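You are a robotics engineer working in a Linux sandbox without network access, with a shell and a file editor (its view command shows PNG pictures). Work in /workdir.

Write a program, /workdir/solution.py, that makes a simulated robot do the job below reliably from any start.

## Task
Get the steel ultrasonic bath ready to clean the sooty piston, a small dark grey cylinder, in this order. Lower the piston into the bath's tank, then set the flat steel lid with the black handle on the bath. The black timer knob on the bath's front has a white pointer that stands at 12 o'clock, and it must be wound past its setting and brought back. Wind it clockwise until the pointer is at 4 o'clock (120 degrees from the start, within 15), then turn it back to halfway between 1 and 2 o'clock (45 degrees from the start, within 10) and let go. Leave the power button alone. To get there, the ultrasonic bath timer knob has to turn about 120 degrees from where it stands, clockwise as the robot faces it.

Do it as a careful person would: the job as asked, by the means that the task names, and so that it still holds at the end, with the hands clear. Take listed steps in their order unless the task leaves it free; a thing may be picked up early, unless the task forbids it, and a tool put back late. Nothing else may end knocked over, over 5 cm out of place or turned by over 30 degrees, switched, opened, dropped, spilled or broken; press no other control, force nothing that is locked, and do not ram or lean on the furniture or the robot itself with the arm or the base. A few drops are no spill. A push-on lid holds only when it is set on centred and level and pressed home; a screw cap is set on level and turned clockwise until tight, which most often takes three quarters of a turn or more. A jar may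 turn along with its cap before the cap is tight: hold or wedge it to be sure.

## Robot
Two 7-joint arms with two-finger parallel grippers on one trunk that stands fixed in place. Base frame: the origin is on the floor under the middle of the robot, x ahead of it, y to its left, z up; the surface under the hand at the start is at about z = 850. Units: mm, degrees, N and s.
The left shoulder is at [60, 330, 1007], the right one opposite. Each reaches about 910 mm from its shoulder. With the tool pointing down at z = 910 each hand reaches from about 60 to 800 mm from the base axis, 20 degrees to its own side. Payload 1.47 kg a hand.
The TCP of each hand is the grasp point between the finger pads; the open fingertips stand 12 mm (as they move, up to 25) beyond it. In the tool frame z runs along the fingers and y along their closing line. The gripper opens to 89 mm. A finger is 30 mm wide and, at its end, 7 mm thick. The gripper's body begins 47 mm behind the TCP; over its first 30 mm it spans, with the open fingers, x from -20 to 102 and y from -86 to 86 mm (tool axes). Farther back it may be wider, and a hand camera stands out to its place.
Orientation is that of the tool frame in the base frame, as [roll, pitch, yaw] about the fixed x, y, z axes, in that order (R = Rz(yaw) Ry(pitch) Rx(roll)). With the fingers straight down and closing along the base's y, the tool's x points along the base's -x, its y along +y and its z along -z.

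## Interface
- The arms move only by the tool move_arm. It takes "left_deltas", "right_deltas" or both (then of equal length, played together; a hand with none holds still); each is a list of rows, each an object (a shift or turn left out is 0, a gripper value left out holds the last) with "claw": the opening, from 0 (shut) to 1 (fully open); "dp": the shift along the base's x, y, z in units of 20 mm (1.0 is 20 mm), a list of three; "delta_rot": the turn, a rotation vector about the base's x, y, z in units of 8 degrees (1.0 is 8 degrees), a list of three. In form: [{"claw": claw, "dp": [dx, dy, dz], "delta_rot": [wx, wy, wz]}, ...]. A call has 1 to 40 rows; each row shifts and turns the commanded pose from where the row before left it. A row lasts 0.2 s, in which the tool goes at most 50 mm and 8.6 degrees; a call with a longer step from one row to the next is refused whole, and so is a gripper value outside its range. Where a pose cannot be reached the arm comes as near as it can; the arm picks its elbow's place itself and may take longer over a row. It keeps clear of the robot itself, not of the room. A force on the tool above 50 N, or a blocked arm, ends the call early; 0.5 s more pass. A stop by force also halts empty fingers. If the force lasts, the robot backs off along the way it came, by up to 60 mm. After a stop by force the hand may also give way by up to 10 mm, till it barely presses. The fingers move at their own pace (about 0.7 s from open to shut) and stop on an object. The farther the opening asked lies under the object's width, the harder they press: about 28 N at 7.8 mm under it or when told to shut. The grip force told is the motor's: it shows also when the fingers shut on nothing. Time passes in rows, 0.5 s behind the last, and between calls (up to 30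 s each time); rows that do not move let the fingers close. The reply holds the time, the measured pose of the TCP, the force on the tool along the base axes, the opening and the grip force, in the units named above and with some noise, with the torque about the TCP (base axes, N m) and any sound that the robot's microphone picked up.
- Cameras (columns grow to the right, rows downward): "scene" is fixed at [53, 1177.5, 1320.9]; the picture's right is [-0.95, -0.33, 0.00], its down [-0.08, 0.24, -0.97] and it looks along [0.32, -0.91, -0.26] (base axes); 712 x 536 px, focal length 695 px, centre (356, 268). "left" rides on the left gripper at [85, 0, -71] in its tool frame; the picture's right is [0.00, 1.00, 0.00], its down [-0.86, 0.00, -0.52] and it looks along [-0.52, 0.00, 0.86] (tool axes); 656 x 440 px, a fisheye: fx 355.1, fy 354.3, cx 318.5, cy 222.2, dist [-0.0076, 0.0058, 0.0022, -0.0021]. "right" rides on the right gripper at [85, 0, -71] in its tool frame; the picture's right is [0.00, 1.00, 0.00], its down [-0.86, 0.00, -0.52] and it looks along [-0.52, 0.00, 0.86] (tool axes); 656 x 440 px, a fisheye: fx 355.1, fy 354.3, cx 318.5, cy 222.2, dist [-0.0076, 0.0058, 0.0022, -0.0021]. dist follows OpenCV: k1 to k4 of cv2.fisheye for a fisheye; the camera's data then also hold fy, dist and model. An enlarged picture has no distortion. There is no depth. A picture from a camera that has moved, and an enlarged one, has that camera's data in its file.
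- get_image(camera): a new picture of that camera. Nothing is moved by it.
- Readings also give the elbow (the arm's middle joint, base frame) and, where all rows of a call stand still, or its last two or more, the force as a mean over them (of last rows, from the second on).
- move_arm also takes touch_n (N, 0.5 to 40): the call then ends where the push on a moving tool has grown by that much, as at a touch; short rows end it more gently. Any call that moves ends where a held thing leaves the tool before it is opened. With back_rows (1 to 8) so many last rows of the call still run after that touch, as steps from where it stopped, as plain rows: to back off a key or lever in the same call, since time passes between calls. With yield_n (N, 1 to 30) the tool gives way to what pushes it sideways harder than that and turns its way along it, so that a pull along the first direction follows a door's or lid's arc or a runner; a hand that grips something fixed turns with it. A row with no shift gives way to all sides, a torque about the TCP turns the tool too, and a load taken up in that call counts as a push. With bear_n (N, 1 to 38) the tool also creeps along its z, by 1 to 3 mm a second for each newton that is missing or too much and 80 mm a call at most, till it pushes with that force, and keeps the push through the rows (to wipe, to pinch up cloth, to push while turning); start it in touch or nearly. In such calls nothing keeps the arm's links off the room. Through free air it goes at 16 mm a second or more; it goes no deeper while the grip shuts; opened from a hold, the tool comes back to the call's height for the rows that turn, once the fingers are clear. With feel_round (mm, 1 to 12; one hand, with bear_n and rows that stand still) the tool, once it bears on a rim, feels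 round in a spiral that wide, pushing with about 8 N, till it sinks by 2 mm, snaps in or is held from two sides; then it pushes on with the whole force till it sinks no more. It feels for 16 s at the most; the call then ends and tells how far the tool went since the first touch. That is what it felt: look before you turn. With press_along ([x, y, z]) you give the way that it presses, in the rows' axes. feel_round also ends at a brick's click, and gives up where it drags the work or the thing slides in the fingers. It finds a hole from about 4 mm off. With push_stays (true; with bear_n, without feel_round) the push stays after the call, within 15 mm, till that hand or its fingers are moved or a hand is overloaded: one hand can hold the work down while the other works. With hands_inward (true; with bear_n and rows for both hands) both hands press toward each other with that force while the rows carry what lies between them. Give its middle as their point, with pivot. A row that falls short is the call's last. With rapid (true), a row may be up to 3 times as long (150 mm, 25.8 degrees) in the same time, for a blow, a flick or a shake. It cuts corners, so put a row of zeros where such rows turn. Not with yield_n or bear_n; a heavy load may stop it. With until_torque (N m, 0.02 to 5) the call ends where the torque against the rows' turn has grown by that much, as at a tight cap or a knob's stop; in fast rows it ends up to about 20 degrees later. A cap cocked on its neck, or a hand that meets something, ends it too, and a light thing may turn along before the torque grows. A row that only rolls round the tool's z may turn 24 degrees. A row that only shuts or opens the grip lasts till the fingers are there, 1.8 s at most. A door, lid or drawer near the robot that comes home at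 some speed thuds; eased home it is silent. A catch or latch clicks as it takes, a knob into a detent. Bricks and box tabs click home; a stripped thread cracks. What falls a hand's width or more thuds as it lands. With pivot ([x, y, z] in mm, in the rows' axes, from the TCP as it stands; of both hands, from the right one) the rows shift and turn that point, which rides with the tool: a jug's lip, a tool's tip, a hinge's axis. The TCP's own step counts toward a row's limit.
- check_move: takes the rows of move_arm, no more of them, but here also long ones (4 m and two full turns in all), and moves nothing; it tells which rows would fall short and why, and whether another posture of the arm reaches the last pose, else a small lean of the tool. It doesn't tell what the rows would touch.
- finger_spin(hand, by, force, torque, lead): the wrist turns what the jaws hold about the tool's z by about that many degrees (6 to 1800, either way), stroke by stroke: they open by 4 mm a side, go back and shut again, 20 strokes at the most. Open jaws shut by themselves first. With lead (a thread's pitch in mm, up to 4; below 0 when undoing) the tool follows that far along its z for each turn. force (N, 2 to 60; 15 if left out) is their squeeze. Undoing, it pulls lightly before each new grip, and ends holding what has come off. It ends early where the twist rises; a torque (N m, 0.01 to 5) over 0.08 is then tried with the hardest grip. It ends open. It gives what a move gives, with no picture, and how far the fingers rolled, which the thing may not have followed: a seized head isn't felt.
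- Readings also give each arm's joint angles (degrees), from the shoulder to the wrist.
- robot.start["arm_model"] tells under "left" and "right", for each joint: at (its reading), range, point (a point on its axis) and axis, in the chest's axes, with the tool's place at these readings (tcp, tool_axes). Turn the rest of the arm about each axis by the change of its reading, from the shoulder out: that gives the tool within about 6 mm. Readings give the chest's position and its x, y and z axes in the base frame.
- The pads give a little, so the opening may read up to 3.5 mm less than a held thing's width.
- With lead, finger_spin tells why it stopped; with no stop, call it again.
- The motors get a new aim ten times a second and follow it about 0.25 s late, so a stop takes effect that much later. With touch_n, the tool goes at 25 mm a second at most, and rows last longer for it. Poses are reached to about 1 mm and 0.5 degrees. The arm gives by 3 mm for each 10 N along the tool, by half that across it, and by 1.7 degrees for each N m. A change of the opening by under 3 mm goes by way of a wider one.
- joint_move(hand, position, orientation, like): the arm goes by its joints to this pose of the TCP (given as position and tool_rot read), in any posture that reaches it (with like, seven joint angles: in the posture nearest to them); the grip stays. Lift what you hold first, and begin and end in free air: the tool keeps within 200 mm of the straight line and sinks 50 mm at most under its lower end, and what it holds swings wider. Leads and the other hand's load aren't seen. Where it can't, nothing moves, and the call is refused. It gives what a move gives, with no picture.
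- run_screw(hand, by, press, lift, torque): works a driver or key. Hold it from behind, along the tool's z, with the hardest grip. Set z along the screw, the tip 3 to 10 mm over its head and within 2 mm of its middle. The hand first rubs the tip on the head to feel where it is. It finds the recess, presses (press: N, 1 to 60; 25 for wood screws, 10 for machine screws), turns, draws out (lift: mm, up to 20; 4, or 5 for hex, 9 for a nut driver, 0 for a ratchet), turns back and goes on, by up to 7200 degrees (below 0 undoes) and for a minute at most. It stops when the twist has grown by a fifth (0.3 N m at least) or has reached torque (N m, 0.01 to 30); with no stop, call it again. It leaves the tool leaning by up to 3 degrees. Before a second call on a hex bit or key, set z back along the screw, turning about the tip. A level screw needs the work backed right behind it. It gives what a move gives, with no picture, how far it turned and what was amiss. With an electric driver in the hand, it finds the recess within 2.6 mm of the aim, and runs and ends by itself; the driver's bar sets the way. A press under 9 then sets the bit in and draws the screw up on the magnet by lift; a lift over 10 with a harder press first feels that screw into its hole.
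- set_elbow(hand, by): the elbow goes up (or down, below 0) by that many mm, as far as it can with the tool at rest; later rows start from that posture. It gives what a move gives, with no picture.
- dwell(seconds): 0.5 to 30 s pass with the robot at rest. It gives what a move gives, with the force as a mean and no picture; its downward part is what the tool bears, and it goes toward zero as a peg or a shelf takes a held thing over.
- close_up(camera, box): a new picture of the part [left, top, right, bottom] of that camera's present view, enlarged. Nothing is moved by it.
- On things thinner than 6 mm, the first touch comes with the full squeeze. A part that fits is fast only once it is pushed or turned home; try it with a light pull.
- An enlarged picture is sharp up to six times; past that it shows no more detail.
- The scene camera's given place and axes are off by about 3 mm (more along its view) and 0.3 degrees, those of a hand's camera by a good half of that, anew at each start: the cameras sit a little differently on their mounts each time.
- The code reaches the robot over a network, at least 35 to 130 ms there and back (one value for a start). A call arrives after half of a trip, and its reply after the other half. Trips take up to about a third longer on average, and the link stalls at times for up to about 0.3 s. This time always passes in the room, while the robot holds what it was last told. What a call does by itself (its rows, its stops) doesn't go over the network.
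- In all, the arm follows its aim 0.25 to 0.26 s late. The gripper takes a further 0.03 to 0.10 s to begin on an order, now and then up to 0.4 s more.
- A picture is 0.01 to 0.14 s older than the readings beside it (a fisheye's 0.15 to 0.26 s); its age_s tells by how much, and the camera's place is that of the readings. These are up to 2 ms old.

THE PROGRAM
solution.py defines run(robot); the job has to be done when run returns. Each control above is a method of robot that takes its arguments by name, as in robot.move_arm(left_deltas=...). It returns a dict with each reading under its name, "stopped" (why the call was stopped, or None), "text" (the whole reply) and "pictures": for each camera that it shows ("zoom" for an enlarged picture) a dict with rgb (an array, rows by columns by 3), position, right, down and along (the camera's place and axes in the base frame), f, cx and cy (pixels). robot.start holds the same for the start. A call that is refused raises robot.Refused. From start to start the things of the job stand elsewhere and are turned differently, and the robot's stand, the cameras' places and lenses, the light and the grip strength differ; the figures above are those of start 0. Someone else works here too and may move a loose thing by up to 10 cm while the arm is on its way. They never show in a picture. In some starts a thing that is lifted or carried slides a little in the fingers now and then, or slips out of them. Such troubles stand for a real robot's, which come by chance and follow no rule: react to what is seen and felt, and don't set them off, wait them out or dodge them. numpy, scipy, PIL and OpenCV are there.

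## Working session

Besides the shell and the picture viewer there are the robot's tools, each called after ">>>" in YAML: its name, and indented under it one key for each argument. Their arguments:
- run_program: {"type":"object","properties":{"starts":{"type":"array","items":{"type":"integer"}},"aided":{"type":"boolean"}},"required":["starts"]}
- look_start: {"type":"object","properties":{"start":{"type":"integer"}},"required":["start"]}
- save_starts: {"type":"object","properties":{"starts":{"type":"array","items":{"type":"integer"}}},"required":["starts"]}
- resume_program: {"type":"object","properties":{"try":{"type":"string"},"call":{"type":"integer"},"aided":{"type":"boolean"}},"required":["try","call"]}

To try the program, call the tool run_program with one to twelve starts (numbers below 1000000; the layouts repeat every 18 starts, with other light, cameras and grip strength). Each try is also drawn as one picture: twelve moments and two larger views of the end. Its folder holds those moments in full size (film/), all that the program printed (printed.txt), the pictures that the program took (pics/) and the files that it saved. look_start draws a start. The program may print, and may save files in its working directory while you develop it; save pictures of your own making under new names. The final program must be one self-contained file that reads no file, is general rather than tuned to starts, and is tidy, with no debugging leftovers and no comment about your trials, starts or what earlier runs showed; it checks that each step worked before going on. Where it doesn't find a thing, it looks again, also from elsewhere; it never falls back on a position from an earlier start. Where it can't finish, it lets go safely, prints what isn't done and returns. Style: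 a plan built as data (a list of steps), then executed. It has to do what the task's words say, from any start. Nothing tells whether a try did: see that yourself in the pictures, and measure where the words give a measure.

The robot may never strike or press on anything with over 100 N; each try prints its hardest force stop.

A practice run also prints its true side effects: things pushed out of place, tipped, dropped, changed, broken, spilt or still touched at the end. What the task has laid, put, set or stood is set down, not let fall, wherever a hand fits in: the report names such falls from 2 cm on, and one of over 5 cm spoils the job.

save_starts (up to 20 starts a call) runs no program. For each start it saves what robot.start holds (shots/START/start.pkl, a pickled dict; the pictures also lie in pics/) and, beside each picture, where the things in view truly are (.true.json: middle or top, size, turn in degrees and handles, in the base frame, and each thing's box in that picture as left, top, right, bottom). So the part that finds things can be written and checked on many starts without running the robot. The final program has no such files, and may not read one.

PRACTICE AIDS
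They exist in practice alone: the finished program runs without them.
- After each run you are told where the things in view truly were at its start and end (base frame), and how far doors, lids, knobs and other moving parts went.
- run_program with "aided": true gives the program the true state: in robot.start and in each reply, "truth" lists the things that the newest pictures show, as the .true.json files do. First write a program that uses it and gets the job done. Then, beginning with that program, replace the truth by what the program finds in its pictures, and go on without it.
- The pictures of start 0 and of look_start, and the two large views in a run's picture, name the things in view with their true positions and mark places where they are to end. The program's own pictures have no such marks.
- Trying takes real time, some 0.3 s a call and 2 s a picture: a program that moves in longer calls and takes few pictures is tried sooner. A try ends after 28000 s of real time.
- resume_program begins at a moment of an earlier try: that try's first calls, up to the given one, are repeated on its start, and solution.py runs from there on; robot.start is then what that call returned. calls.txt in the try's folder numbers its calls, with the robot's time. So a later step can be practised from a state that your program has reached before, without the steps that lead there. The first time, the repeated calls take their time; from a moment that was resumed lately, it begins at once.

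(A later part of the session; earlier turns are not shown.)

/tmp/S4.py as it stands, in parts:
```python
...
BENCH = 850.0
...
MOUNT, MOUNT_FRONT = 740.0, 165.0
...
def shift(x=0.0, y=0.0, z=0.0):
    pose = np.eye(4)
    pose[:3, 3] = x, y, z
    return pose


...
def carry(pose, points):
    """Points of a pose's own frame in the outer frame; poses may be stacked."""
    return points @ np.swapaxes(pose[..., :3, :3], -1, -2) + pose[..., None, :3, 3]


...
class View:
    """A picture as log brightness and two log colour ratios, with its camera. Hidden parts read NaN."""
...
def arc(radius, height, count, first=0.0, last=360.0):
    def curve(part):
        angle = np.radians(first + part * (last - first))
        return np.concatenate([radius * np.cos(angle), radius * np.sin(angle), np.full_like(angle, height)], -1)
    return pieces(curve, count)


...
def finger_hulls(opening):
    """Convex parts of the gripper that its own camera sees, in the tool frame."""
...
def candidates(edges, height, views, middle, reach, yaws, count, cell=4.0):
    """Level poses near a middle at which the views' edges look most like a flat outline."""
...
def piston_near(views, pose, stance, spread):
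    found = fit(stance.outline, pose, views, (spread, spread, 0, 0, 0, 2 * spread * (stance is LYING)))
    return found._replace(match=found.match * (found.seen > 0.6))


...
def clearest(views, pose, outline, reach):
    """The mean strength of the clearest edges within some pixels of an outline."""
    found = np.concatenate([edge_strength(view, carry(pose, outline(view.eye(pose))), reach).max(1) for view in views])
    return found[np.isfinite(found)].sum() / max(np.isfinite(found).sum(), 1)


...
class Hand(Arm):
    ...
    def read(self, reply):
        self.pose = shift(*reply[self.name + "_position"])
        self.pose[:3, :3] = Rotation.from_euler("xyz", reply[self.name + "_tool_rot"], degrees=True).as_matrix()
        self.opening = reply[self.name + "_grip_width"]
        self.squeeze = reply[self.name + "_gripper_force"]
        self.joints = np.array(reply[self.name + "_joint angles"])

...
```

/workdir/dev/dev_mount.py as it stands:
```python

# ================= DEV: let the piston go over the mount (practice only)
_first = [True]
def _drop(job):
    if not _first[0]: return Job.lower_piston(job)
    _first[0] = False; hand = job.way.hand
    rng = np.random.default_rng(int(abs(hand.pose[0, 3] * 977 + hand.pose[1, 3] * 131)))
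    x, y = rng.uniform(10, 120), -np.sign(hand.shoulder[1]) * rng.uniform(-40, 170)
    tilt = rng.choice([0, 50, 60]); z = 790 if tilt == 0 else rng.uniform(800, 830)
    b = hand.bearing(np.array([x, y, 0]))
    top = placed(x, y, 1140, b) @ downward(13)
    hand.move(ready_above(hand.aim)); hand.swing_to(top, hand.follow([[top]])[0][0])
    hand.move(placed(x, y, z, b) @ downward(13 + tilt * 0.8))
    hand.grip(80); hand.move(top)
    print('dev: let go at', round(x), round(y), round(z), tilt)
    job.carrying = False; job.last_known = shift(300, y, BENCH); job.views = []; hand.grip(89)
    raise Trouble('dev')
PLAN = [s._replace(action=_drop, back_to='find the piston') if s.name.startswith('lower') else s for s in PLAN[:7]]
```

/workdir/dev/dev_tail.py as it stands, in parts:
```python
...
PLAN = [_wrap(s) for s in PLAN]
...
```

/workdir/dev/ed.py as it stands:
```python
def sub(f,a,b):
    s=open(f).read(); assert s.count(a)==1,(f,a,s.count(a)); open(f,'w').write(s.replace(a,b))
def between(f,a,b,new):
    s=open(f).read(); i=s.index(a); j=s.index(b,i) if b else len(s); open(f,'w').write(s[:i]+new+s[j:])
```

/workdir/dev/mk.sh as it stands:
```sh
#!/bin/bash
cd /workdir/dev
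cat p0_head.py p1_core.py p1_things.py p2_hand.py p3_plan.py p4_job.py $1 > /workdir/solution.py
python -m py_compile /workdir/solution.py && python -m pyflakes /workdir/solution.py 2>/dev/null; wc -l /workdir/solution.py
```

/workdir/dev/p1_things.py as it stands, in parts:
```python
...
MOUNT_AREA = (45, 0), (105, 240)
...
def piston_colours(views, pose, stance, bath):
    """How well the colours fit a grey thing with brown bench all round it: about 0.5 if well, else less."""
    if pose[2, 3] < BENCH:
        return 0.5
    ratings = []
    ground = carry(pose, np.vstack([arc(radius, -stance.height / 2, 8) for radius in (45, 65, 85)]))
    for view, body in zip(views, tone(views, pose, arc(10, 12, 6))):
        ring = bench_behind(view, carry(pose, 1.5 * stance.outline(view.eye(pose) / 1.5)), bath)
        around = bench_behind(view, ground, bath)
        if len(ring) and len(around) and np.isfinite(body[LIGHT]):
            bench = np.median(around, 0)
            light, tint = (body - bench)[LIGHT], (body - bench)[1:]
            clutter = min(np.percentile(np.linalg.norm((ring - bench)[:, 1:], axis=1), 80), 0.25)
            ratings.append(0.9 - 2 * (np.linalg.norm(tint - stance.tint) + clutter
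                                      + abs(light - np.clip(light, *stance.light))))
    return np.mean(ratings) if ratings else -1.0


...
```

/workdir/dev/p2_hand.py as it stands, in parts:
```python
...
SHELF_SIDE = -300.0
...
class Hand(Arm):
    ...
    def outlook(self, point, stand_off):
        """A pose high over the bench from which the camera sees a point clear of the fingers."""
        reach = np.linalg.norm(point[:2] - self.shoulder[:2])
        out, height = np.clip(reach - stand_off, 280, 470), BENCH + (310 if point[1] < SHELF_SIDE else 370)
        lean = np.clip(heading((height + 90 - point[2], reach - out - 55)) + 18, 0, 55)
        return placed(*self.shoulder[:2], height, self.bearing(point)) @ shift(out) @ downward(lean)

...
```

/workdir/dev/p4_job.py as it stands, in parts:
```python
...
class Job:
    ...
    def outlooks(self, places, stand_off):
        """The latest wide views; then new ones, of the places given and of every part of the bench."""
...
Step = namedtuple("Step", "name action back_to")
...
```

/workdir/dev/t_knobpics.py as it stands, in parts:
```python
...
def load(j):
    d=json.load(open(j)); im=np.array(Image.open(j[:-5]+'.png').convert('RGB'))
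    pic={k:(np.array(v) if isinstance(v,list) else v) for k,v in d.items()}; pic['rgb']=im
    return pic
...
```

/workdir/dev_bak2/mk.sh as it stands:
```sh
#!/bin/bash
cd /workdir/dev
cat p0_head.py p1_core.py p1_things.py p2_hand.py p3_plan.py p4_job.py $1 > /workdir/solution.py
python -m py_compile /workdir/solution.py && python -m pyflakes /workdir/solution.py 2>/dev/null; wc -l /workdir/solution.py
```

```bash
cd /workdir; cat > dev/t_mount.py <<'EOF'
import pickle, numpy as np, sys, glob
from multiprocessing import Pool
src=''.join(open(f'/workdir/dev/{p}.py').read() for p in 'p0_head p1_core p1_things p2_hand p3_plan p4_job'.split())
open('/tmp/S4.py','w').write(src); sys.path.insert(0,'/tmp'); import S4 as S, cv2
cv2.setNumThreads(1)
np.set_printoptions(precision=0,suppress=True,linewidth=200)
def one(f):
    d=pickle.load(open(f,'rb'))
    hidden=[S.carry(d['pose'],p) for p in (*S.finger_hulls(d['opening']),*d['held'])]
    v=S.View(d['pic'],d['pose'][:3,:3]@d['err'],hidden); t=d['truth'].get('sooty piston'); out=[]
    for st in (S.STANDING,S.UPENDED,S.LYING):
        c=[]
        for pose in S.candidates(st.plan_view,S.MOUNT+st.height/2,[v],*S.MOUNT_AREA,st.yaws,30,3.0):
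            fo=S.piston_near([v],pose,st,8)
            ring=S.clearest([v],fo.pose,lambda eye:S.arc(50,-st.height/2,24),6)
            true=bool(t and np.hypot(*(np.array(t['centre'])-fo.pose[:3,3])[:2])<12 and t['centre'][2]<800)
            c.append((true,round(fo.match*fo.seen,2),round(float(ring),2),fo.pose[:2,3]))
        tr=[x for x in c if x[0]]; fa=[x for x in c if not x[0]]
        out.append((st.outline.__name__[:4],max(tr,key=lambda x:x[1])[1:3] if tr else None,max(fa,key=lambda x:x[1]-x[2])[1:] if fa else None))
    return f[5:],t and (t['centre'],t['tilt']),int(v.position[2]),out
if __name__=='__main__':
    fs=[];seen=set()
    for f in sorted(glob.glob('runs/0[23][3-6]_start*/v*.pkl')):
        d=pickle.load(open(f,'rb'))
        if 'piston' not in d['step'] or d['pic']['position'][0]>165 or abs(d['pic']['position'][1])>300 or d['pose'][2,3]<860 or len(d['held']): continue
        key=(f.split('/')[1],tuple((d['pose'][:3,3]//30).astype(int)))
        if key in seen: continue
        seen.add(key); fs.append(f)
    with Pool(4) as p:
        for n,t,z,o in p.map(one,fs):
            print(n,t,z); print('     ',' | '.join(f"{s} T={a and tuple(map(float,a))} F={b and (float(b[0]),b[1],b[2])}" for s,a,b in o))
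EOF
nproc; time python dev/t_mount.py
```

```text
2
026_start0/v06.pkl ([53.0, -41.0, 763.0], 0) 1315
      stan T=(0.71, 0.11) F=(0.24, 0.16, array([ 72., -46.])) | upen T=(0.54, 0.1) F=(0.25, 0.16, array([ 71., -46.])) | lyin T=None F=(0.34, 0.2, array([ 32., 245.]))
026_start0/v07.pkl ([53.0, -41.0, 763.0], 0) 987
      stan T=(0.77, 0.07) F=(0.42, 0.2, array([ 152., -179.])) | upen T=(0.45, 0.07) F=(0.33, 0.19, array([ 151., -179.])) | lyin T=(0.32, 0.07) F=(0.46, 0.24, array([ 155., -203.]))
026_start0/v09.pkl ([52.0, -42.0, 1078.0], 0) 1192
      stan T=None F=(0.36, 0.18, array([130., -26.])) | upen T=None F=(0.36, 0.17, array([131., -26.])) | lyin T=None F=(0.42, 0.16, array([137., -31.]))
026_start1/v06.pkl ([61.0, -138.0, 760.0], 90) 1314
      stan T=(0.64, 0.18) F=(0.33, 0.17, array([  66., -122.])) | upen T=(0.54, 0.18) F=(0.33, 0.17, array([  67., -122.])) | lyin T=(0.49, 0.22) F=(0.31, 0.12, array([ 66., -99.]))
026_start11/v06.pkl ([52.0, -84.0, 763.0], 0) 1312
      stan T=(0.85, 0.15) F=(0.29, 0.15, array([ 64., -63.])) | upen T=(0.65, 0.14) F=(0.39, 0.15, array([ 69., -49.])) | lyin T=(0.47, 0.14) F=(0.46, 0.16, array([ 62., -71.]))
026_start11/v07.pkl ([52.0, -84.0, 763.0], 0) 986
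      stan T=(0.84, 0.08) F=(0.22, 0.08, array([  18., -103.])) | upen T=(0.46, 0.08) F=(0.18, 0.11, array([-53., -76.])) | lyin T=(0.42, 0.08) F=(0.34, 0.18, array([133., -87.]))
026_start11/v09.pkl ([52.0, -84.0, 1078.0], 0) 1190
      stan T=None F=(0.51, 0.17, array([98., 57.])) | upen T=None F=(0.45, 0.18, array([97., 56.])) | lyin T=None F=(0.35, 0.15, array([20., 43.]))
026_start13/v09.pkl ([66.0, -56.0, 763.0], 0) 1311
      stan T=(0.71, 0.11) F=(0.23, 0.14, array([ 47., -41.])) | upen T=(0.52, 0.11) F=(0.21, 0.14, array([ 47., -42.])) | lyin T=(0.47, 0.11) F=(0.36, 0.21, array([ 26., 248.]))
026_start13/v10.pkl ([66.0, -56.0, 763.0], 0) 981
      stan T=(0.87, 0.07) F=(0.25, 0.14, array([104., -60.])) | upen T=(0.47, 0.07) F=(0.22, 0.16, array([-64., -54.])) | lyin T=(0.29, 0.07) F=(0.27, 0.11, array([135.,  77.]))
026_start13/v12.pkl ([66.0, -57.0, 1078.0], 0) 1187
      stan T=None F=(0.45, 0.19, array([104.,  81.])) | upen T=None F=(0.37, 0.18, array([23., 75.])) | lyin T=None F=(0.54, 0.17, array([95., 68.]))
026_start8/v06.pkl ([71.0, 132.0, 760.0], 90) 1312
      stan T=(0.48, 0.2) F=(0.53, 0.15, array([ 83., 136.])) | upen T=(0.45, 0.13) F=(0.32, 0.17, array([ 84., 130.])) | lyin T=None F=(0.49, 0.17, array([ 85., 135.]))
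033_start9/v05.pkl ([333.0, -476.0, 870.0], 90) 1310
      stan T=None F=(0.29, 0.21, array([138.,  87.])) | upen T=None F=(0.27, 0.18, array([139., 207.])) | lyin T=None F=(0.36, 0.2, array([141.,  66.]))
033_start9/v12.pkl ([333.0, -476.0, 870.0], 90) 1315
      stan T=None F=(0.26, 0.19, array([136., -83.])) | upen T=None F=(0.31, 0.19, array([ 135., -197.])) | lyin T=None F=(0.38, 0.18, array([ 137., -194.]))
033_start9/v19.pkl ([333.0, -476.0, 870.0], 90) 1331
      stan T=None F=(0.32, 0.18, array([144., 197.])) | upen T=None F=(0.31, 0.16, array([ 24., 251.])) | lyin T=None F=(0.33, 0.18, array([143., 212.]))
033_start9/v47.pkl ([333.0, -476.0, 870.0], 90) 1331
      stan T=None F=(0.28, 0.18, array([143., 201.])) | upen T=None F=(0.31, 0.17, array([ 24., 251.])) | lyin T=None F=(0.34, 0.18, array([142., 189.]))
034_start6/v06.pkl ([321.0, 20.0, 873.0], 180) 1315
      stan T=None F=(0.27, 0.19, array([-43., -32.])) | upen T=None F=(0.38, 0.28, array([  67., -230.])) | lyin T=None F=(0.43, 0.29, array([ 139., -169.]))
035_start0/v06.pkl ([35.0, -83.0, 760.0], 90) 1313
      stan T=(0.7, 0.15) F=(0.28, 0.1, array([ 41., -39.])) | upen T=(0.54, 0.15) F=(0.34, 0.09, array([ 40., -40.])) | lyin T=(0.69, 0.14) F=(0.41, 0.09, array([ 35., -36.]))
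035_start0/v07.pkl ([35.0, -83.0, 760.0], 90) 986
      stan T=(0.28, 0.11) F=(0.25, 0.16, array([ 12., -83.])) | upen T=(0.24, 0.11) F=(0.21, 0.09, array([ 20., -81.])) | lyin T=(0.68, 0.07) F=(0.32, 0.08, array([  38., -130.]))
035_start0/v84.pkl ([36.0, -83.0, 760.0], 90) 1099
      stan T=(0.53, 0.11) F=(0.27, 0.21, array([  74., -221.])) | upen T=(0.49, 0.1) F=(0.3, 0.19, array([138.,  85.])) | lyin T=(0.74, 0.1) F=(0.36, 0.15, array([140., 144.]))
035_start1/v12.pkl ([347.0, -80.0, 870.0], 90) 1312
      stan T=None F=(0.27, 0.21, array([-43.,  28.])) | upen T=None F=(0.25, 0.2, array([-41.,  25.])) | lyin T=None F=(0.34, 0.2, array([ 81., 241.]))
035_start13/v06.pkl ([103.0, -127.0, 760.0], 90) 1312
      stan T=(0.57, 0.19) F=(0.31, 0.23, array([  31., -234.])) | upen T=(0.5, 0.18) F=(0.31, 0.23, array([  31., -235.])) | lyin T=(0.67, 0.22) F=(0.41, 0.1, array([ 99., -84.]))
035_start13/v07.pkl ([103.0, -127.0, 760.0], 90) 989
      stan T=(0.31, 0.08) F=(0.2, 0.08, array([ 93., -84.])) | upen T=(0.2, 0.08) F=(0.13, 0.08, array([ 91., -84.])) | lyin T=(0.75, 0.08) F=(0.48, 0.24, array([ 137., -128.]))
035_start13/v09.pkl ([104.0, -128.0, 1067.0], 90) 1189
      stan T=None F=(0.38, 0.16, array([  65., -112.])) | upen T=None F=(0.37, 0.16, array([  64., -113.])) | lyin T=None F=(0.49, 0.18, array([  64., -120.]))
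035_start13/v10.pkl ([88.0, -130.0, 760.0], 90) 1297
      stan T=(0.67, 0.2) F=(0.26, 0.16, array([  90., -187.])) | upen T=(0.4, 0.17) F=(0.32, 0.23, array([  33., -236.])) | lyin T=(0.81, 0.21) F=(0.48, 0.27, array([  69., -137.]))
035_start13/v11.pkl ([88.0, -130.0, 760.0], 90) 989
      stan T=(0.3, 0.07) F=(0.21, 0.07, array([ 79., -86.])) | upen T=(0.22, 0.08) F=(0.14, 0.07, array([ 79., -86.])) | lyin T=(0.78, 0.06) F=(0.33, 0.18, array([135.,  18.]))
035_start8/v06.pkl ([31.0, 42.0, 763.0], 0) 1309
      stan T=(0.65, 0.09) F=(0.28, 0.09, array([14., 38.])) | upen T=(0.6, 0.08) F=(0.41, 0.28, array([  62., -231.])) | lyin T=(0.4, 0.08) F=(0.38, 0.25, array([ 136., -136.]))
035_start8/v07.pkl ([31.0, 42.0, 763.0], 0) 979
      stan T=(0.94, 0.05) F=(0.22, 0.1, array([33., 54.])) | upen T=(0.48, 0.05) F=(0.25, 0.19, array([141., -86.])) | lyin T=(0.39, 0.05) F=(0.39, 0.06, array([18., 32.]))
035_start8/v09.pkl ([29.0, 43.0, 1080.0], 0) 1185
      stan T=None F=(0.55, 0.29, array([-62., -34.])) | upen T=None F=(0.43, 0.29, array([-61., -34.])) | lyin T=None F=(0.44, 0.18, array([-53.,   7.]))
036_start0/v06.pkl ([57.0, -83.0, 760.0], 90) 1313
      stan T=(0.65, 0.16) F=(0.36, 0.23, array([  31., -232.])) | upen T=(0.52, 0.16) F=(0.35, 0.23, array([  30., -233.])) | lyin T=(0.61, 0.16) F=(0.46, 0.2, array([ 40., -85.]))
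036_start0/v07.pkl ([57.0, -83.0, 760.0], 90) 986
      stan T=(0.29, 0.07) F=(0.37, 0.12, array([ 71., -87.])) | upen T=(0.19, 0.08) F=(0.23, 0.1, array([ 42., -83.])) | lyin T=(0.7, 0.07) F=(0.36, 0.12, array([ 39., -80.]))
036_start11/v06.pkl ([104.0, -103.0, 760.0], 90) 1312
      stan T=(0.48, 0.24) F=(0.34, 0.22, array([  34., -232.])) | upen T=(0.45, 0.23) F=(0.36, 0.22, array([  32., -233.])) | lyin T=None F=(0.39, 0.14, array([103., -56.]))
036_start11/v123.pkl ([106.0, -103.0, 760.0], 90) 984
      stan T=(0.26, 0.15) F=(0.29, 0.16, array([146., -15.])) | upen T=(0.28, 0.17) F=(0.23, 0.05, array([ -61., -151.])) | lyin T=(0.66, 0.11) F=(0.46, 0.32, array([  96., -239.]))
036_start15/v06.pkl ([73.0, 52.0, 763.0], 0) 1312
      stan T=(0.66, 0.11) F=(0.35, 0.14, array([85., 70.])) | upen T=(0.49, 0.11) F=(0.34, 0.14, array([84., 68.])) | lyin T=(0.41, 0.1) F=(0.5, 0.27, array([  74., -243.]))
036_start15/v07.pkl ([73.0, 52.0, 763.0], 0) 982
      stan T=(0.87, 0.07) F=(0.46, 0.14, array([147., 234.])) | upen T=(0.39, 0.07) F=(0.37, 0.14, array([146., 234.])) | lyin T=None F=(0.41, 0.18, array([149., 236.]))
036_start15/v09.pkl ([72.0, 52.0, 1079.0], 0) 1187
      stan T=None F=(0.48, 0.2, array([151., -23.])) | upen T=None F=(0.41, 0.2, array([151., -22.])) | lyin T=None F=(0.49, 0.22, array([155., -27.]))
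036_start2/v09.pkl ([87.0, -162.0, 760.0], 90) 1315
      stan T=None F=(0.42, 0.23, array([  89., -149.])) | upen T=(0.44, 0.22) F=(0.34, 0.22, array([  81., -129.])) | lyin T=(0.62, 0.2) F=(0.44, 0.24, array([  87., -135.]))
036_start2/v10.pkl ([87.0, -162.0, 760.0], 90) 993
      stan T=(0.27, 0.09) F=(0.35, 0.2, array([ 134., -171.])) | upen T=(0.17, 0.09) F=(0.25, 0.16, array([ 134., -150.])) | lyin T=(0.55, 0.1) F=(0.32, 0.16, array([  88., -135.]))
036_start2/v12.pkl ([88.0, -158.0, 1066.0], 91) 1195
      stan T=None F=(0.38, 0.23, array([141., 203.])) | upen T=None F=(0.34, 0.23, array([141., 203.])) | lyin T=None F=(0.4, 0.22, array([142., 207.]))
real	1m18.040s
user	2m3.422s
sys	0m0.980s
```

```bash
cd /workdir/dev; python - <<'EOF'
from ed import *
sub('p2_hand.py','''        out, height = np.clip(reach - stand_off, 280, 470), BENCH + (310 if point[1] < SHELF_SIDE else 370)
''','''        out = np.clip(reach - stand_off, 280, 470)
        height = BENCH + (310 if point[1] < SHELF_SIDE or point[2] < BENCH else 370)
''')
sub('p1_things.py','''    if pose[2, 3] < BENCH:
        return 0.5
''','''    if pose[2, 3] < BENCH:
        return 0.6
''')
EOF
grep -n -A3 "def piston_colours" p1_things.py
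cat > dev_sweep.py <<'EOF'

def _sweep(job):
    job.views = []
    for _ in job.outlooks([shift(300, -430, BENCH), shift(*MOUNT_AREA[0], MOUNT)], 60): pass
    job.views = []
    for _ in job.outlooks([], 350): pass
PLAN[1:] = [Step('sweep', _sweep, 'sweep')]
EOF
cat dev_sweep.py dev_tail.py > dev_both.py; ./mk.sh dev_both.py
```

```text
177:def piston_colours(views, pose, stance, bath):
178-    """How well the colours fit a grey thing with brown bench all round it: about 0.5 if well, else less."""
179-    if pose[2, 3] < BENCH:
180-        return 0.6
1447 /workdir/solution.py
```

>>> run_program:
  starts: [5,11,10,6]
  aided: true

```text
start 5: the program ran to its end; ended at 130 s after 68 calls; force stops 0; side effects: none; picture: runs/039_start5/film.png
truly, at the start (base frame, mm): sooty piston middle [463.0, -141.0, 873.0], turned -74.0 degrees; bath lid middle [429.0, 639.0, 866.0], turned -94.0 degrees; ultrasonic bath middle [700.0, 310.0, 940.0], turned -90.0 degrees; ultrasonic bath timer knob middle [603.0, 276.0, 882.0], turned to 0.0 degrees (shut 0.0, open 270.0); brass jet block middle [400.0, -30.0, 858.0], turned -90.0 degrees; new air filter middle [550.0, -50.0, 877.0], turned -86.0 degrees; new spark plug middle [560.0, 120.0, 894.0], turned -90.0 degrees; degreaser bottle trigger middle [690.0, 159.0, 1030.0], turned to -0.0 degrees (shut 0.0, open 20.0)
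truly, at the end (base frame, mm): sooty piston middle [463.0, -141.0, 873.0], turned -74.0 degrees; bath lid middle [429.0, 639.0, 866.0], turned -94.0 degrees; ultrasonic bath middle [700.0, 310.0, 940.0], turned -90.0 degrees; ultrasonic bath timer knob middle [603.0, 276.0, 882.0], turned to 0.0 degrees (shut 0.0, open 270.0); vice screw bar middle [215.0, 880.0, 896.0], turned to 0.0 degrees (shut 0.0, open 200.0); vice jaw middle [290.0, 880.0, 920.0], slid to 0.0 (shut 0.0, open 80.0); spare sprocket middle [400.0, -500.0, 852.0], turned -90.0 degrees; sponge middle [400.0, -350.0, 866.0]; old spark plug middle [423.0, -864.0, 969.0], turned -84.0 degrees
truly, parts that move: ultrasonic bath timer knob turns from 0 (shut) to 270 (open) degrees: 0 at the start, 0 to 0 on the way, 0 at the end; degreaser bottle trigger turns from 0 (shut) to 20 (open) degrees: -0 at the start, -0 to -0 on the way, -0 at the end; vice screw bar turns from 0 (shut) to 200 (open) degrees: 0 at the start, 0 to 0 on the way, 0 at the end; vice jaw slides from 0 (shut) to 80 (open) mm: 0 at the start, 0 to 0 on the way, 0 at the end; ultrasonic bath power button slides from 0 (shut) to 2 (open) mm: -0 at the start, -0 to -0 on the way, -0 at the end; bottom second small-parts cabinet drawer slides from 0 (shut) to 125 (open) mm: 0 at the start, 0 to 0 on the way, 0 at the end; bottom left small-parts cabinet drawer slides from 0 (shut) to 125 (open) mm: 0 at the start, 0 to 0 on the way, 0 at the end
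Done: the piston is in the tank, the lid is on and the timer is set.
t 129.9 None

start 11: the program ran to its end; ended at 134 s after 68 calls; force stops 0; side effects: none; picture: runs/039_start11/film.png
truly, at the start (base frame, mm): sooty piston middle [260.0, -69.0, 873.0], turned -81.0 degrees; bath lid middle [375.0, 405.0, 866.0], turned 108.0 degrees; ultrasonic bath middle [650.0, 160.0, 940.0], turned -90.0 degrees; ultrasonic bath timer knob middle [553.0, 126.0, 882.0], turned to 0.0 degrees (shut 0.0, open 270.0); degreaser bottle trigger middle [640.0, 9.0, 1030.0], turned to -0.0 degrees (shut 0.0, open 20.0); new spark plug middle [510.0, -30.0, 894.0], turned -90.0 degrees; degreaser bottle middle [650.0, -20.0, 962.0], turned -70.0 degrees; spark plug stand middle [510.0, -30.0, 861.0], turned -90.0 degrees; new air filter middle [500.0, -200.0, 877.0], turned -86.0 degrees; measuring jug middle [650.0, -220.0, 922.0], turned -70.0 degrees; brass jet block middle [350.0, -180.0, 858.0], turned -90.0 degrees
truly, at the end (base frame, mm): sooty piston middle [260.0, -69.0, 873.0], turned -81.0 degrees; bath lid middle [375.0, 405.0, 866.0], turned 108.0 degrees; ultrasonic bath middle [650.0, 160.0, 940.0], turned -90.0 degrees; ultrasonic bath timer knob middle [553.0, 126.0, 882.0], turned to 0.0 degrees (shut 0.0, open 270.0); vice jaw middle [240.0, 730.0, 920.0], slid to 0.0 (shut 0.0, open 80.0); vice screw bar middle [165.0, 730.0, 896.0], turned to 0.0 degrees (shut 0.0, open 200.0); sponge middle [350.0, -500.0, 866.0]; spare sprocket middle [350.0, -650.0, 852.0], turned -90.0 degrees
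truly, parts that move: ultrasonic bath timer knob turns from 0 (shut) to 270 (open) degrees: 0 at the start, 0 to 0 on the way, 0 at the end; degreaser bottle trigger turns from 0 (shut) to 20 (open) degrees: -0 at the start, -0 to -0 on the way, -0 at the end; vice jaw slides from 0 (shut) to 80 (open) mm: 0 at the start, 0 to 0 on the way, 0 at the end; vice screw bar turns from 0 (shut) to 200 (open) degrees: 0 at the start, 0 to 0 on the way, 0 at the end; bottom left small-parts cabinet drawer slides from 0 (shut) to 125 (open) mm: 0 at the start, 0 to 0 on the way, 0 at the end; third left small-parts cabinet drawer slides from 0 (shut) to 125 (open) mm: 0 at the start, 0 to 0 on the way, 0 at the end; bench grinder wheels turns from 0 (shut) to 180 (open) degrees: 0 at the start, 0 to 0 on the way, 0 at the end; bottom second small-parts cabinet drawer slides from 0 (shut) to 125 (open) mm: 0 at the start, 0 to 0 on the way, 0 at the end
Done: the piston is in the tank, the lid is on and the timer is set.
t 134.3 None

start 10: the program ran to its end; ended at 134 s after 68 calls; force stops 0; side effects: none; picture: runs/039_start10/film.png
truly, at the start (base frame, mm): sooty piston middle [561.0, 161.0, 873.0], turned -23.0 degrees; bath lid middle [183.0, 607.0, 866.0], turned -20.0 degrees; ultrasonic bath middle [488.0, 714.0, 940.0], turned -45.0 degrees; ultrasonic bath timer knob middle [443.0, 622.0, 882.0], turned to 0.0 degrees (shut 0.0, open 270.0); degreaser bottle trigger middle [587.0, 600.0, 1030.0], turned to -0.0 degrees (shut 0.0, open 20.0); new spark plug middle [523.0, 481.0, 894.0], turned -45.0 degrees; ultrasonic bath power button middle [491.0, 583.0, 876.0], slid to -0.0 (shut 0.0, open 2.0); spark plug stand middle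 [523.0, 481.0, 861.0], turned -45.0 degrees; degreaser bottle middle [615.0, 587.0, 962.0], turned -25.0 degrees
truly, at the end (base frame, mm): sooty piston middle [561.0, 161.0, 873.0], turned -23.0 degrees; bath lid middle [183.0, 607.0, 866.0], turned -20.0 degrees; ultrasonic bath middle [488.0, 714.0, 940.0], turned -45.0 degrees; ultrasonic bath timer knob middle [443.0, 622.0, 882.0], turned to 0.0 degrees (shut 0.0, open 270.0); spindle nut middle [376.0, 823.0, 859.0], turned -145.0 degrees; wheel spindle middle [307.0, 887.0, 859.0], turned -43.0 degrees; ultrasonic bath power button middle [491.0, 583.0, 876.0], slid to -0.0 (shut 0.0, open 2.0); degreaser bottle trigger middle [587.0, 600.0, 1030.0], turned to -0.0 degrees (shut 0.0, open 20.0); oil can middle [56.0, 1018.0, 943.0], turned -35.0 degrees; new spark plug middle [523.0, 481.0, 894.0], turned -45.0 degrees
truly, parts that move: ultrasonic bath timer knob turns from 0 (shut) to 270 (open) degrees: 0 at the start, 0 to 0 on the way, 0 at the end; degreaser bottle trigger turns from 0 (shut) to 20 (open) degrees: -0 at the start, -0 to -0 on the way, -0 at the end; ultrasonic bath power button slides from 0 (shut) to 2 (open) mm: -0 at the start, -0 to -0 on the way, -0 at the end; bottom right small-parts cabinet drawer slides from 0 (shut) to 125 (open) mm: 0 at the start, 0 to 0 on the way, 0 at the end
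Done: the piston is in the tank, the lid is on and the timer is set.
t 134.1 None

start 6: the program ran to its end; ended at 136 s after 68 calls; force stops 0; side effects: none; picture: runs/039_start6/film.png
truly, at the start (base frame, mm): sooty piston middle [315.0, -278.0, 873.0], turned 21.0 degrees; bath lid middle [389.0, 208.0, 866.0], turned 98.0 degrees; ultrasonic bath middle [650.0, -140.0, 940.0], turned -90.0 degrees; ultrasonic bath timer knob middle [553.0, -174.0, 882.0], turned to 0.0 degrees (shut 0.0, open 270.0); spindle nut middle [648.0, 16.0, 859.0], turned 170.0 degrees; wheel spindle middle [644.0, 110.0, 859.0], turned -88.0 degrees; degreaser bottle trigger middle [640.0, -291.0, 1030.0], turned to -0.0 degrees (shut 0.0, open 20.0); bottom left small-parts cabinet drawer middle [895.0, 45.0, 1299.0], slid to 0.0 (shut 0.0, open 125.0)
truly, at the end (base frame, mm): sooty piston middle [315.0, -278.0, 873.0], turned 21.0 degrees; bath lid middle [389.0, 208.0, 866.0], turned 98.0 degrees; ultrasonic bath middle [650.0, -140.0, 940.0], turned -90.0 degrees; ultrasonic bath timer knob middle [553.0, -174.0, 882.0], turned to 0.0 degrees (shut 0.0, open 270.0); vice jaw middle [240.0, 430.0, 920.0], slid to 0.0 (shut 0.0, open 80.0); vice screw bar middle [165.0, 430.0, 896.0], turned to 0.0 degrees (shut 0.0, open 200.0); brass jet block middle [350.0, -480.0, 858.0], turned -90.0 degrees; sponge middle [350.0, -800.0, 866.0]; new air filter middle [500.0, -500.0, 877.0], turned -86.0 degrees; open grease tin middle [510.0, -640.0, 868.0], turned -90.0 degrees
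truly, parts that move: ultrasonic bath timer knob turns from 0 (shut) to 270 (open) degrees: 0 at the start, 0 to 0 on the way, 0 at the end; degreaser bottle trigger turns from 0 (shut) to 20 (open) degrees: -0 at the start, -0 to -0 on the way, -0 at the end; bottom left small-parts cabinet drawer slides from 0 (shut) to 125 (open) mm: 0 at the start, 0 to 0 on the way, 0 at the end; vice jaw slides from 0 (shut) to 80 (open) mm: 0 at the start, 0 to 0 on the way, 0 at the end; vice screw bar turns from 0 (shut) to 200 (open) degrees: 0 at the start, 0 to 0 on the way, 0 at the end; ultrasonic bath power button slides from 0 (shut) to 2 (open) mm: -0 at the start, -0 to -0 on the way, -0 at the end; kitchen scale tare button slides from 0 (shut) to 2 (open) mm: -0 at the start, -0 to -0 on the way, -0 at the end; bottom second small-parts cabinet drawer slides from 0 (shut) to 125 (open) mm: 0 at the start, 0 to 0 on the way, 0 at the end
Done: the piston is in the tank, the lid is on and the timer is set.
t 136.1 None
```

```bash
cd /workdir; python dev/t_shelf.py '039_*' | cut -c1-230; cd dev; cat dev_mount.py dev_tail.py > dev_both.py; ./mk.sh dev_both.py
```

```text
039_start10 10 [(273, '14.6', 'r', 'joint', 'sweep'), (283, '33.2', 'r', 'joint', 'sweep'), (304, '36.1', 'r', 'joint', 'sweep')]
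039_start11 11 [(94, '26.1', 'r', 'joint', 'sweep'), (96, '29.8', 'r', 'joint', 'sweep'), (96, '40.2', 'r', 'move_', 'sweep')]
039_start5 5 [(52, '25.4', 'r', 'joint', 'sweep'), (68, '14.4', 'r', 'joint', 'sweep'), (74, '18.6', 'r', 'joint', 'sweep')]
039_start6 6 [(255, '115.9', 'r', 'move_', 'sweep'), (255, '133.0', 'r', 'move_', 'sweep'), (255, '39.3', 'r', 'move_', 'sweep')]
1458 /workdir/solution.py
```

>>> run_program:
  starts: [0,11]
  aided: true

```text
start 0: the program ran to its end; ended at 116 s after 49 calls; force stops 0; side effects: none; picture: runs/040_start0/film.png
truly, at the start (base frame, mm): sooty piston middle [229.0, 7.0, 873.0], turned 47.0 degrees; bath lid middle [325.0, 492.0, 866.0], turned -105.0 degrees; ultrasonic bath middle [650.0, 160.0, 940.0], turned -90.0 degrees; ultrasonic bath timer knob middle [553.0, 126.0, 882.0], turned to 0.0 degrees (shut 0.0, open 270.0); degreaser bottle trigger middle [640.0, 9.0, 1030.0], turned to -0.0 degrees (shut 0.0, open 20.0); new spark plug middle [510.0, -30.0, 894.0], turned -90.0 degrees; brass jet block middle [350.0, -180.0, 858.0], turned -90.0 degrees; spark plug stand middle [510.0, -30.0, 861.0], turned -90.0 degrees; new air filter middle [500.0, -200.0, 877.0], turned -86.0 degrees; ultrasonic bath power button middle [559.0, 65.0, 876.0], slid to -0.0 (shut 0.0, open 2.0); degreaser bottle middle [650.0, -20.0, 962.0], turned -70.0 degrees
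truly, at the end (base frame, mm): sooty piston middle [675.0, 160.0, 933.0], turned 13.0 degrees; bath top [650.0, 160.0, 910.0], turned -90.0 degrees; bath lid middle [325.0, 492.0, 866.0], turned -105.0 degrees; ultrasonic bath middle [650.0, 160.0, 940.0], turned -90.0 degrees; ultrasonic bath timer knob middle [553.0, 126.0, 882.0], turned to 0.0 degrees (shut 0.0, open 270.0); degreaser bottle trigger middle [640.0, 9.0, 1030.0], turned to -0.0 degrees (shut 0.0, open 20.0); ultrasonic bath power button middle [559.0, 65.0, 876.0], slid to -0.0 (shut 0.0, open 2.0); new spark plug middle [510.0, -30.0, 894.0], turned -90.0 degrees; degreaser bottle middle [650.0, -20.0, 962.0], turned -70.0 degrees; spare sprocket middle [350.0, -650.0, 852.0], turned -90.0 degrees; sponge middle [350.0, -500.0, 866.0]; spark plug stand middle [510.0, -30.0, 861.0], turned -90.0 degrees; spindle nut middle [648.0, 316.0, 859.0], turned 170.0 degrees; wheel spindle middle [644.0, 410.0, 859.0], turned -88.0 degrees; bottom third small-parts cabinet drawer middle [895.0, 151.0, 1299.0], slid to 0.0 (shut 0.0, open 125.0); bottom second small-parts cabinet drawer middle [895.0, 248.0, 1299.0], slid to 0.0 (shut 0.0, open 125.0)
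truly, parts that move: ultrasonic bath timer knob turns from 0 (shut) to 270 (open) degrees: 0 at the start, 0 to 0 on the way, 0 at the end; degreaser bottle trigger turns from 0 (shut) to 20 (open) degrees: -0 at the start, -0 to -0 on the way, -0 at the end; ultrasonic bath power button slides from 0 (shut) to 2 (open) mm: -0 at the start, -0 to -0 on the way, -0 at the end; bottom third small-parts cabinet drawer slides from 0 (shut) to 125 (open) mm: 0 at the start, 0 to 0 on the way, 0 at the end; bottom second small-parts cabinet drawer slides from 0 (shut) to 125 (open) mm: 0 at the start, 0 to 0 on the way, 0 at the end; bottom right small-parts cabinet drawer slides from 0 (shut) to 125 (open) mm: 0 at the start, 0 to 0 on the way, 0 at the end
dev: let go at 83 -6 790 0
Could not lower the piston into the tank: dev.
Done: the piston is in the tank, the lid is on and the timer is set.
t 116.0 None

start 11: the program ran to its end; ended at 113 s after 49 calls; force stops 0; side effects: none; picture: runs/040_start11/film.png
truly, at the start (base frame, mm): sooty piston middle [260.0, -69.0, 873.0], turned -81.0 degrees; bath lid middle [375.0, 405.0, 866.0], turned 108.0 degrees; ultrasonic bath middle [650.0, 160.0, 940.0], turned -90.0 degrees; ultrasonic bath timer knob middle [553.0, 126.0, 882.0], turned to 0.0 degrees (shut 0.0, open 270.0); degreaser bottle trigger middle [640.0, 9.0, 1030.0], turned to -0.0 degrees (shut 0.0, open 20.0); new spark plug middle [510.0, -30.0, 894.0], turned -90.0 degrees; degreaser bottle middle [650.0, -20.0, 962.0], turned -70.0 degrees; spark plug stand middle [510.0, -30.0, 861.0], turned -90.0 degrees; new air filter middle [500.0, -200.0, 877.0], turned -86.0 degrees; measuring jug middle [650.0, -220.0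, 922.0], turned -70.0 degrees; brass jet block middle [350.0, -180.0, 858.0], turned -90.0 degrees
truly, at the end (base frame, mm): sooty piston middle [676.0, 158.0, 933.0], turned -151.0 degrees; bath top [650.0, 160.0, 910.0], turned -90.0 degrees; bath lid middle [375.0, 405.0, 866.0], turned 108.0 degrees; ultrasonic bath middle [650.0, 160.0, 940.0], turned -90.0 degrees; ultrasonic bath timer knob middle [553.0, 126.0, 882.0], turned to 0.0 degrees (shut 0.0, open 270.0); degreaser bottle trigger middle [640.0, 9.0, 1030.0], turned to -0.0 degrees (shut 0.0, open 20.0); new spark plug middle [510.0, -30.0, 894.0], turned -90.0 degrees; degreaser bottle middle [650.0, -20.0, 962.0], turned -70.0 degrees; spare sprocket middle [350.0, -650.0, 852.0], turned -90.0 degrees; sponge middle [350.0, -500.0, 866.0]; spark plug stand middle [510.0, -30.0, 861.0], turned -90.0 degrees; spindle nut middle [648.0, 316.0, 859.0], turned 170.0 degrees; wheel spindle middle [644.0, 410.0, 859.0], turned -88.0 degrees; bottom third small-parts cabinet drawer middle [895.0, 151.0, 1299.0], slid to 0.0 (shut 0.0, open 125.0); bottom second small-parts cabinet drawer middle [895.0, 248.0, 1299.0], slid to 0.0 (shut 0.0, open 125.0); bottom right small-parts cabinet drawer middle [895.0, 54.0, 1299.0], slid to 0.0 (shut 0.0, open 125.0)
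truly, parts that move: ultrasonic bath timer knob turns from 0 (shut) to 270 (open) degrees: 0 at the start, 0 to 0 on the way, 0 at the end; degreaser bottle trigger turns from 0 (shut) to 20 (open) degrees: -0 at the start, -0 to -0 on the way, -0 at the end; ultrasonic bath power button slides from 0 (shut) to 2 (open) mm: -0 at the start, -0 to -0 on the way, -0 at the end; bottom third small-parts cabinet drawer slides from 0 (shut) to 125 (open) mm: 0 at the start, 0 to 0 on the way, 0 at the end; bottom second small-parts cabinet drawer slides from 0 (shut) to 125 (open) mm: 0 at the start, 0 to 0 on the way, 0 at the end; bottom right small-parts cabinet drawer slides from 0 (shut) to 125 (open) mm: 0 at the start, 0 to 0 on the way, 0 at the end; kitchen scale tare button slides from 0 (shut) to 2 (open) mm: -0 at the start, -0 to -0 on the way, -0 at the end
dev: let go at 75 37 790 0
Could not lower the piston into the tank: dev.
Done: the piston is in the tank, the lid is on and the timer is set.
t 113.2 None
```

```bash
cd /workdir/dev && ./mk.sh && wc -l /workdir/solution.py && python -m pyflakes /workdir/solution.py; awk 'length>120' /workdir/solution.py | head; cat mk.sh; ls /workdir
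```

```text
1366 /workdir/solution.py
1366 /workdir/solution.py
#!/bin/bash
cd /workdir/dev
cat p0_head.py p1_core.py p1_things.py p2_hand.py p3_plan.py p4_job.py $1 > /workdir/solution.py
python -m py_compile /workdir/solution.py && python -m pyflakes /workdir/solution.py 2>/dev/null; wc -l /workdir/solution.py
__pycache__
dev
dev_bak1
dev_bak2
dev_bak3
mont.py
pics
runs
shots
solution.py
start0
summ.py
python3.13: No module named pyflakes
```

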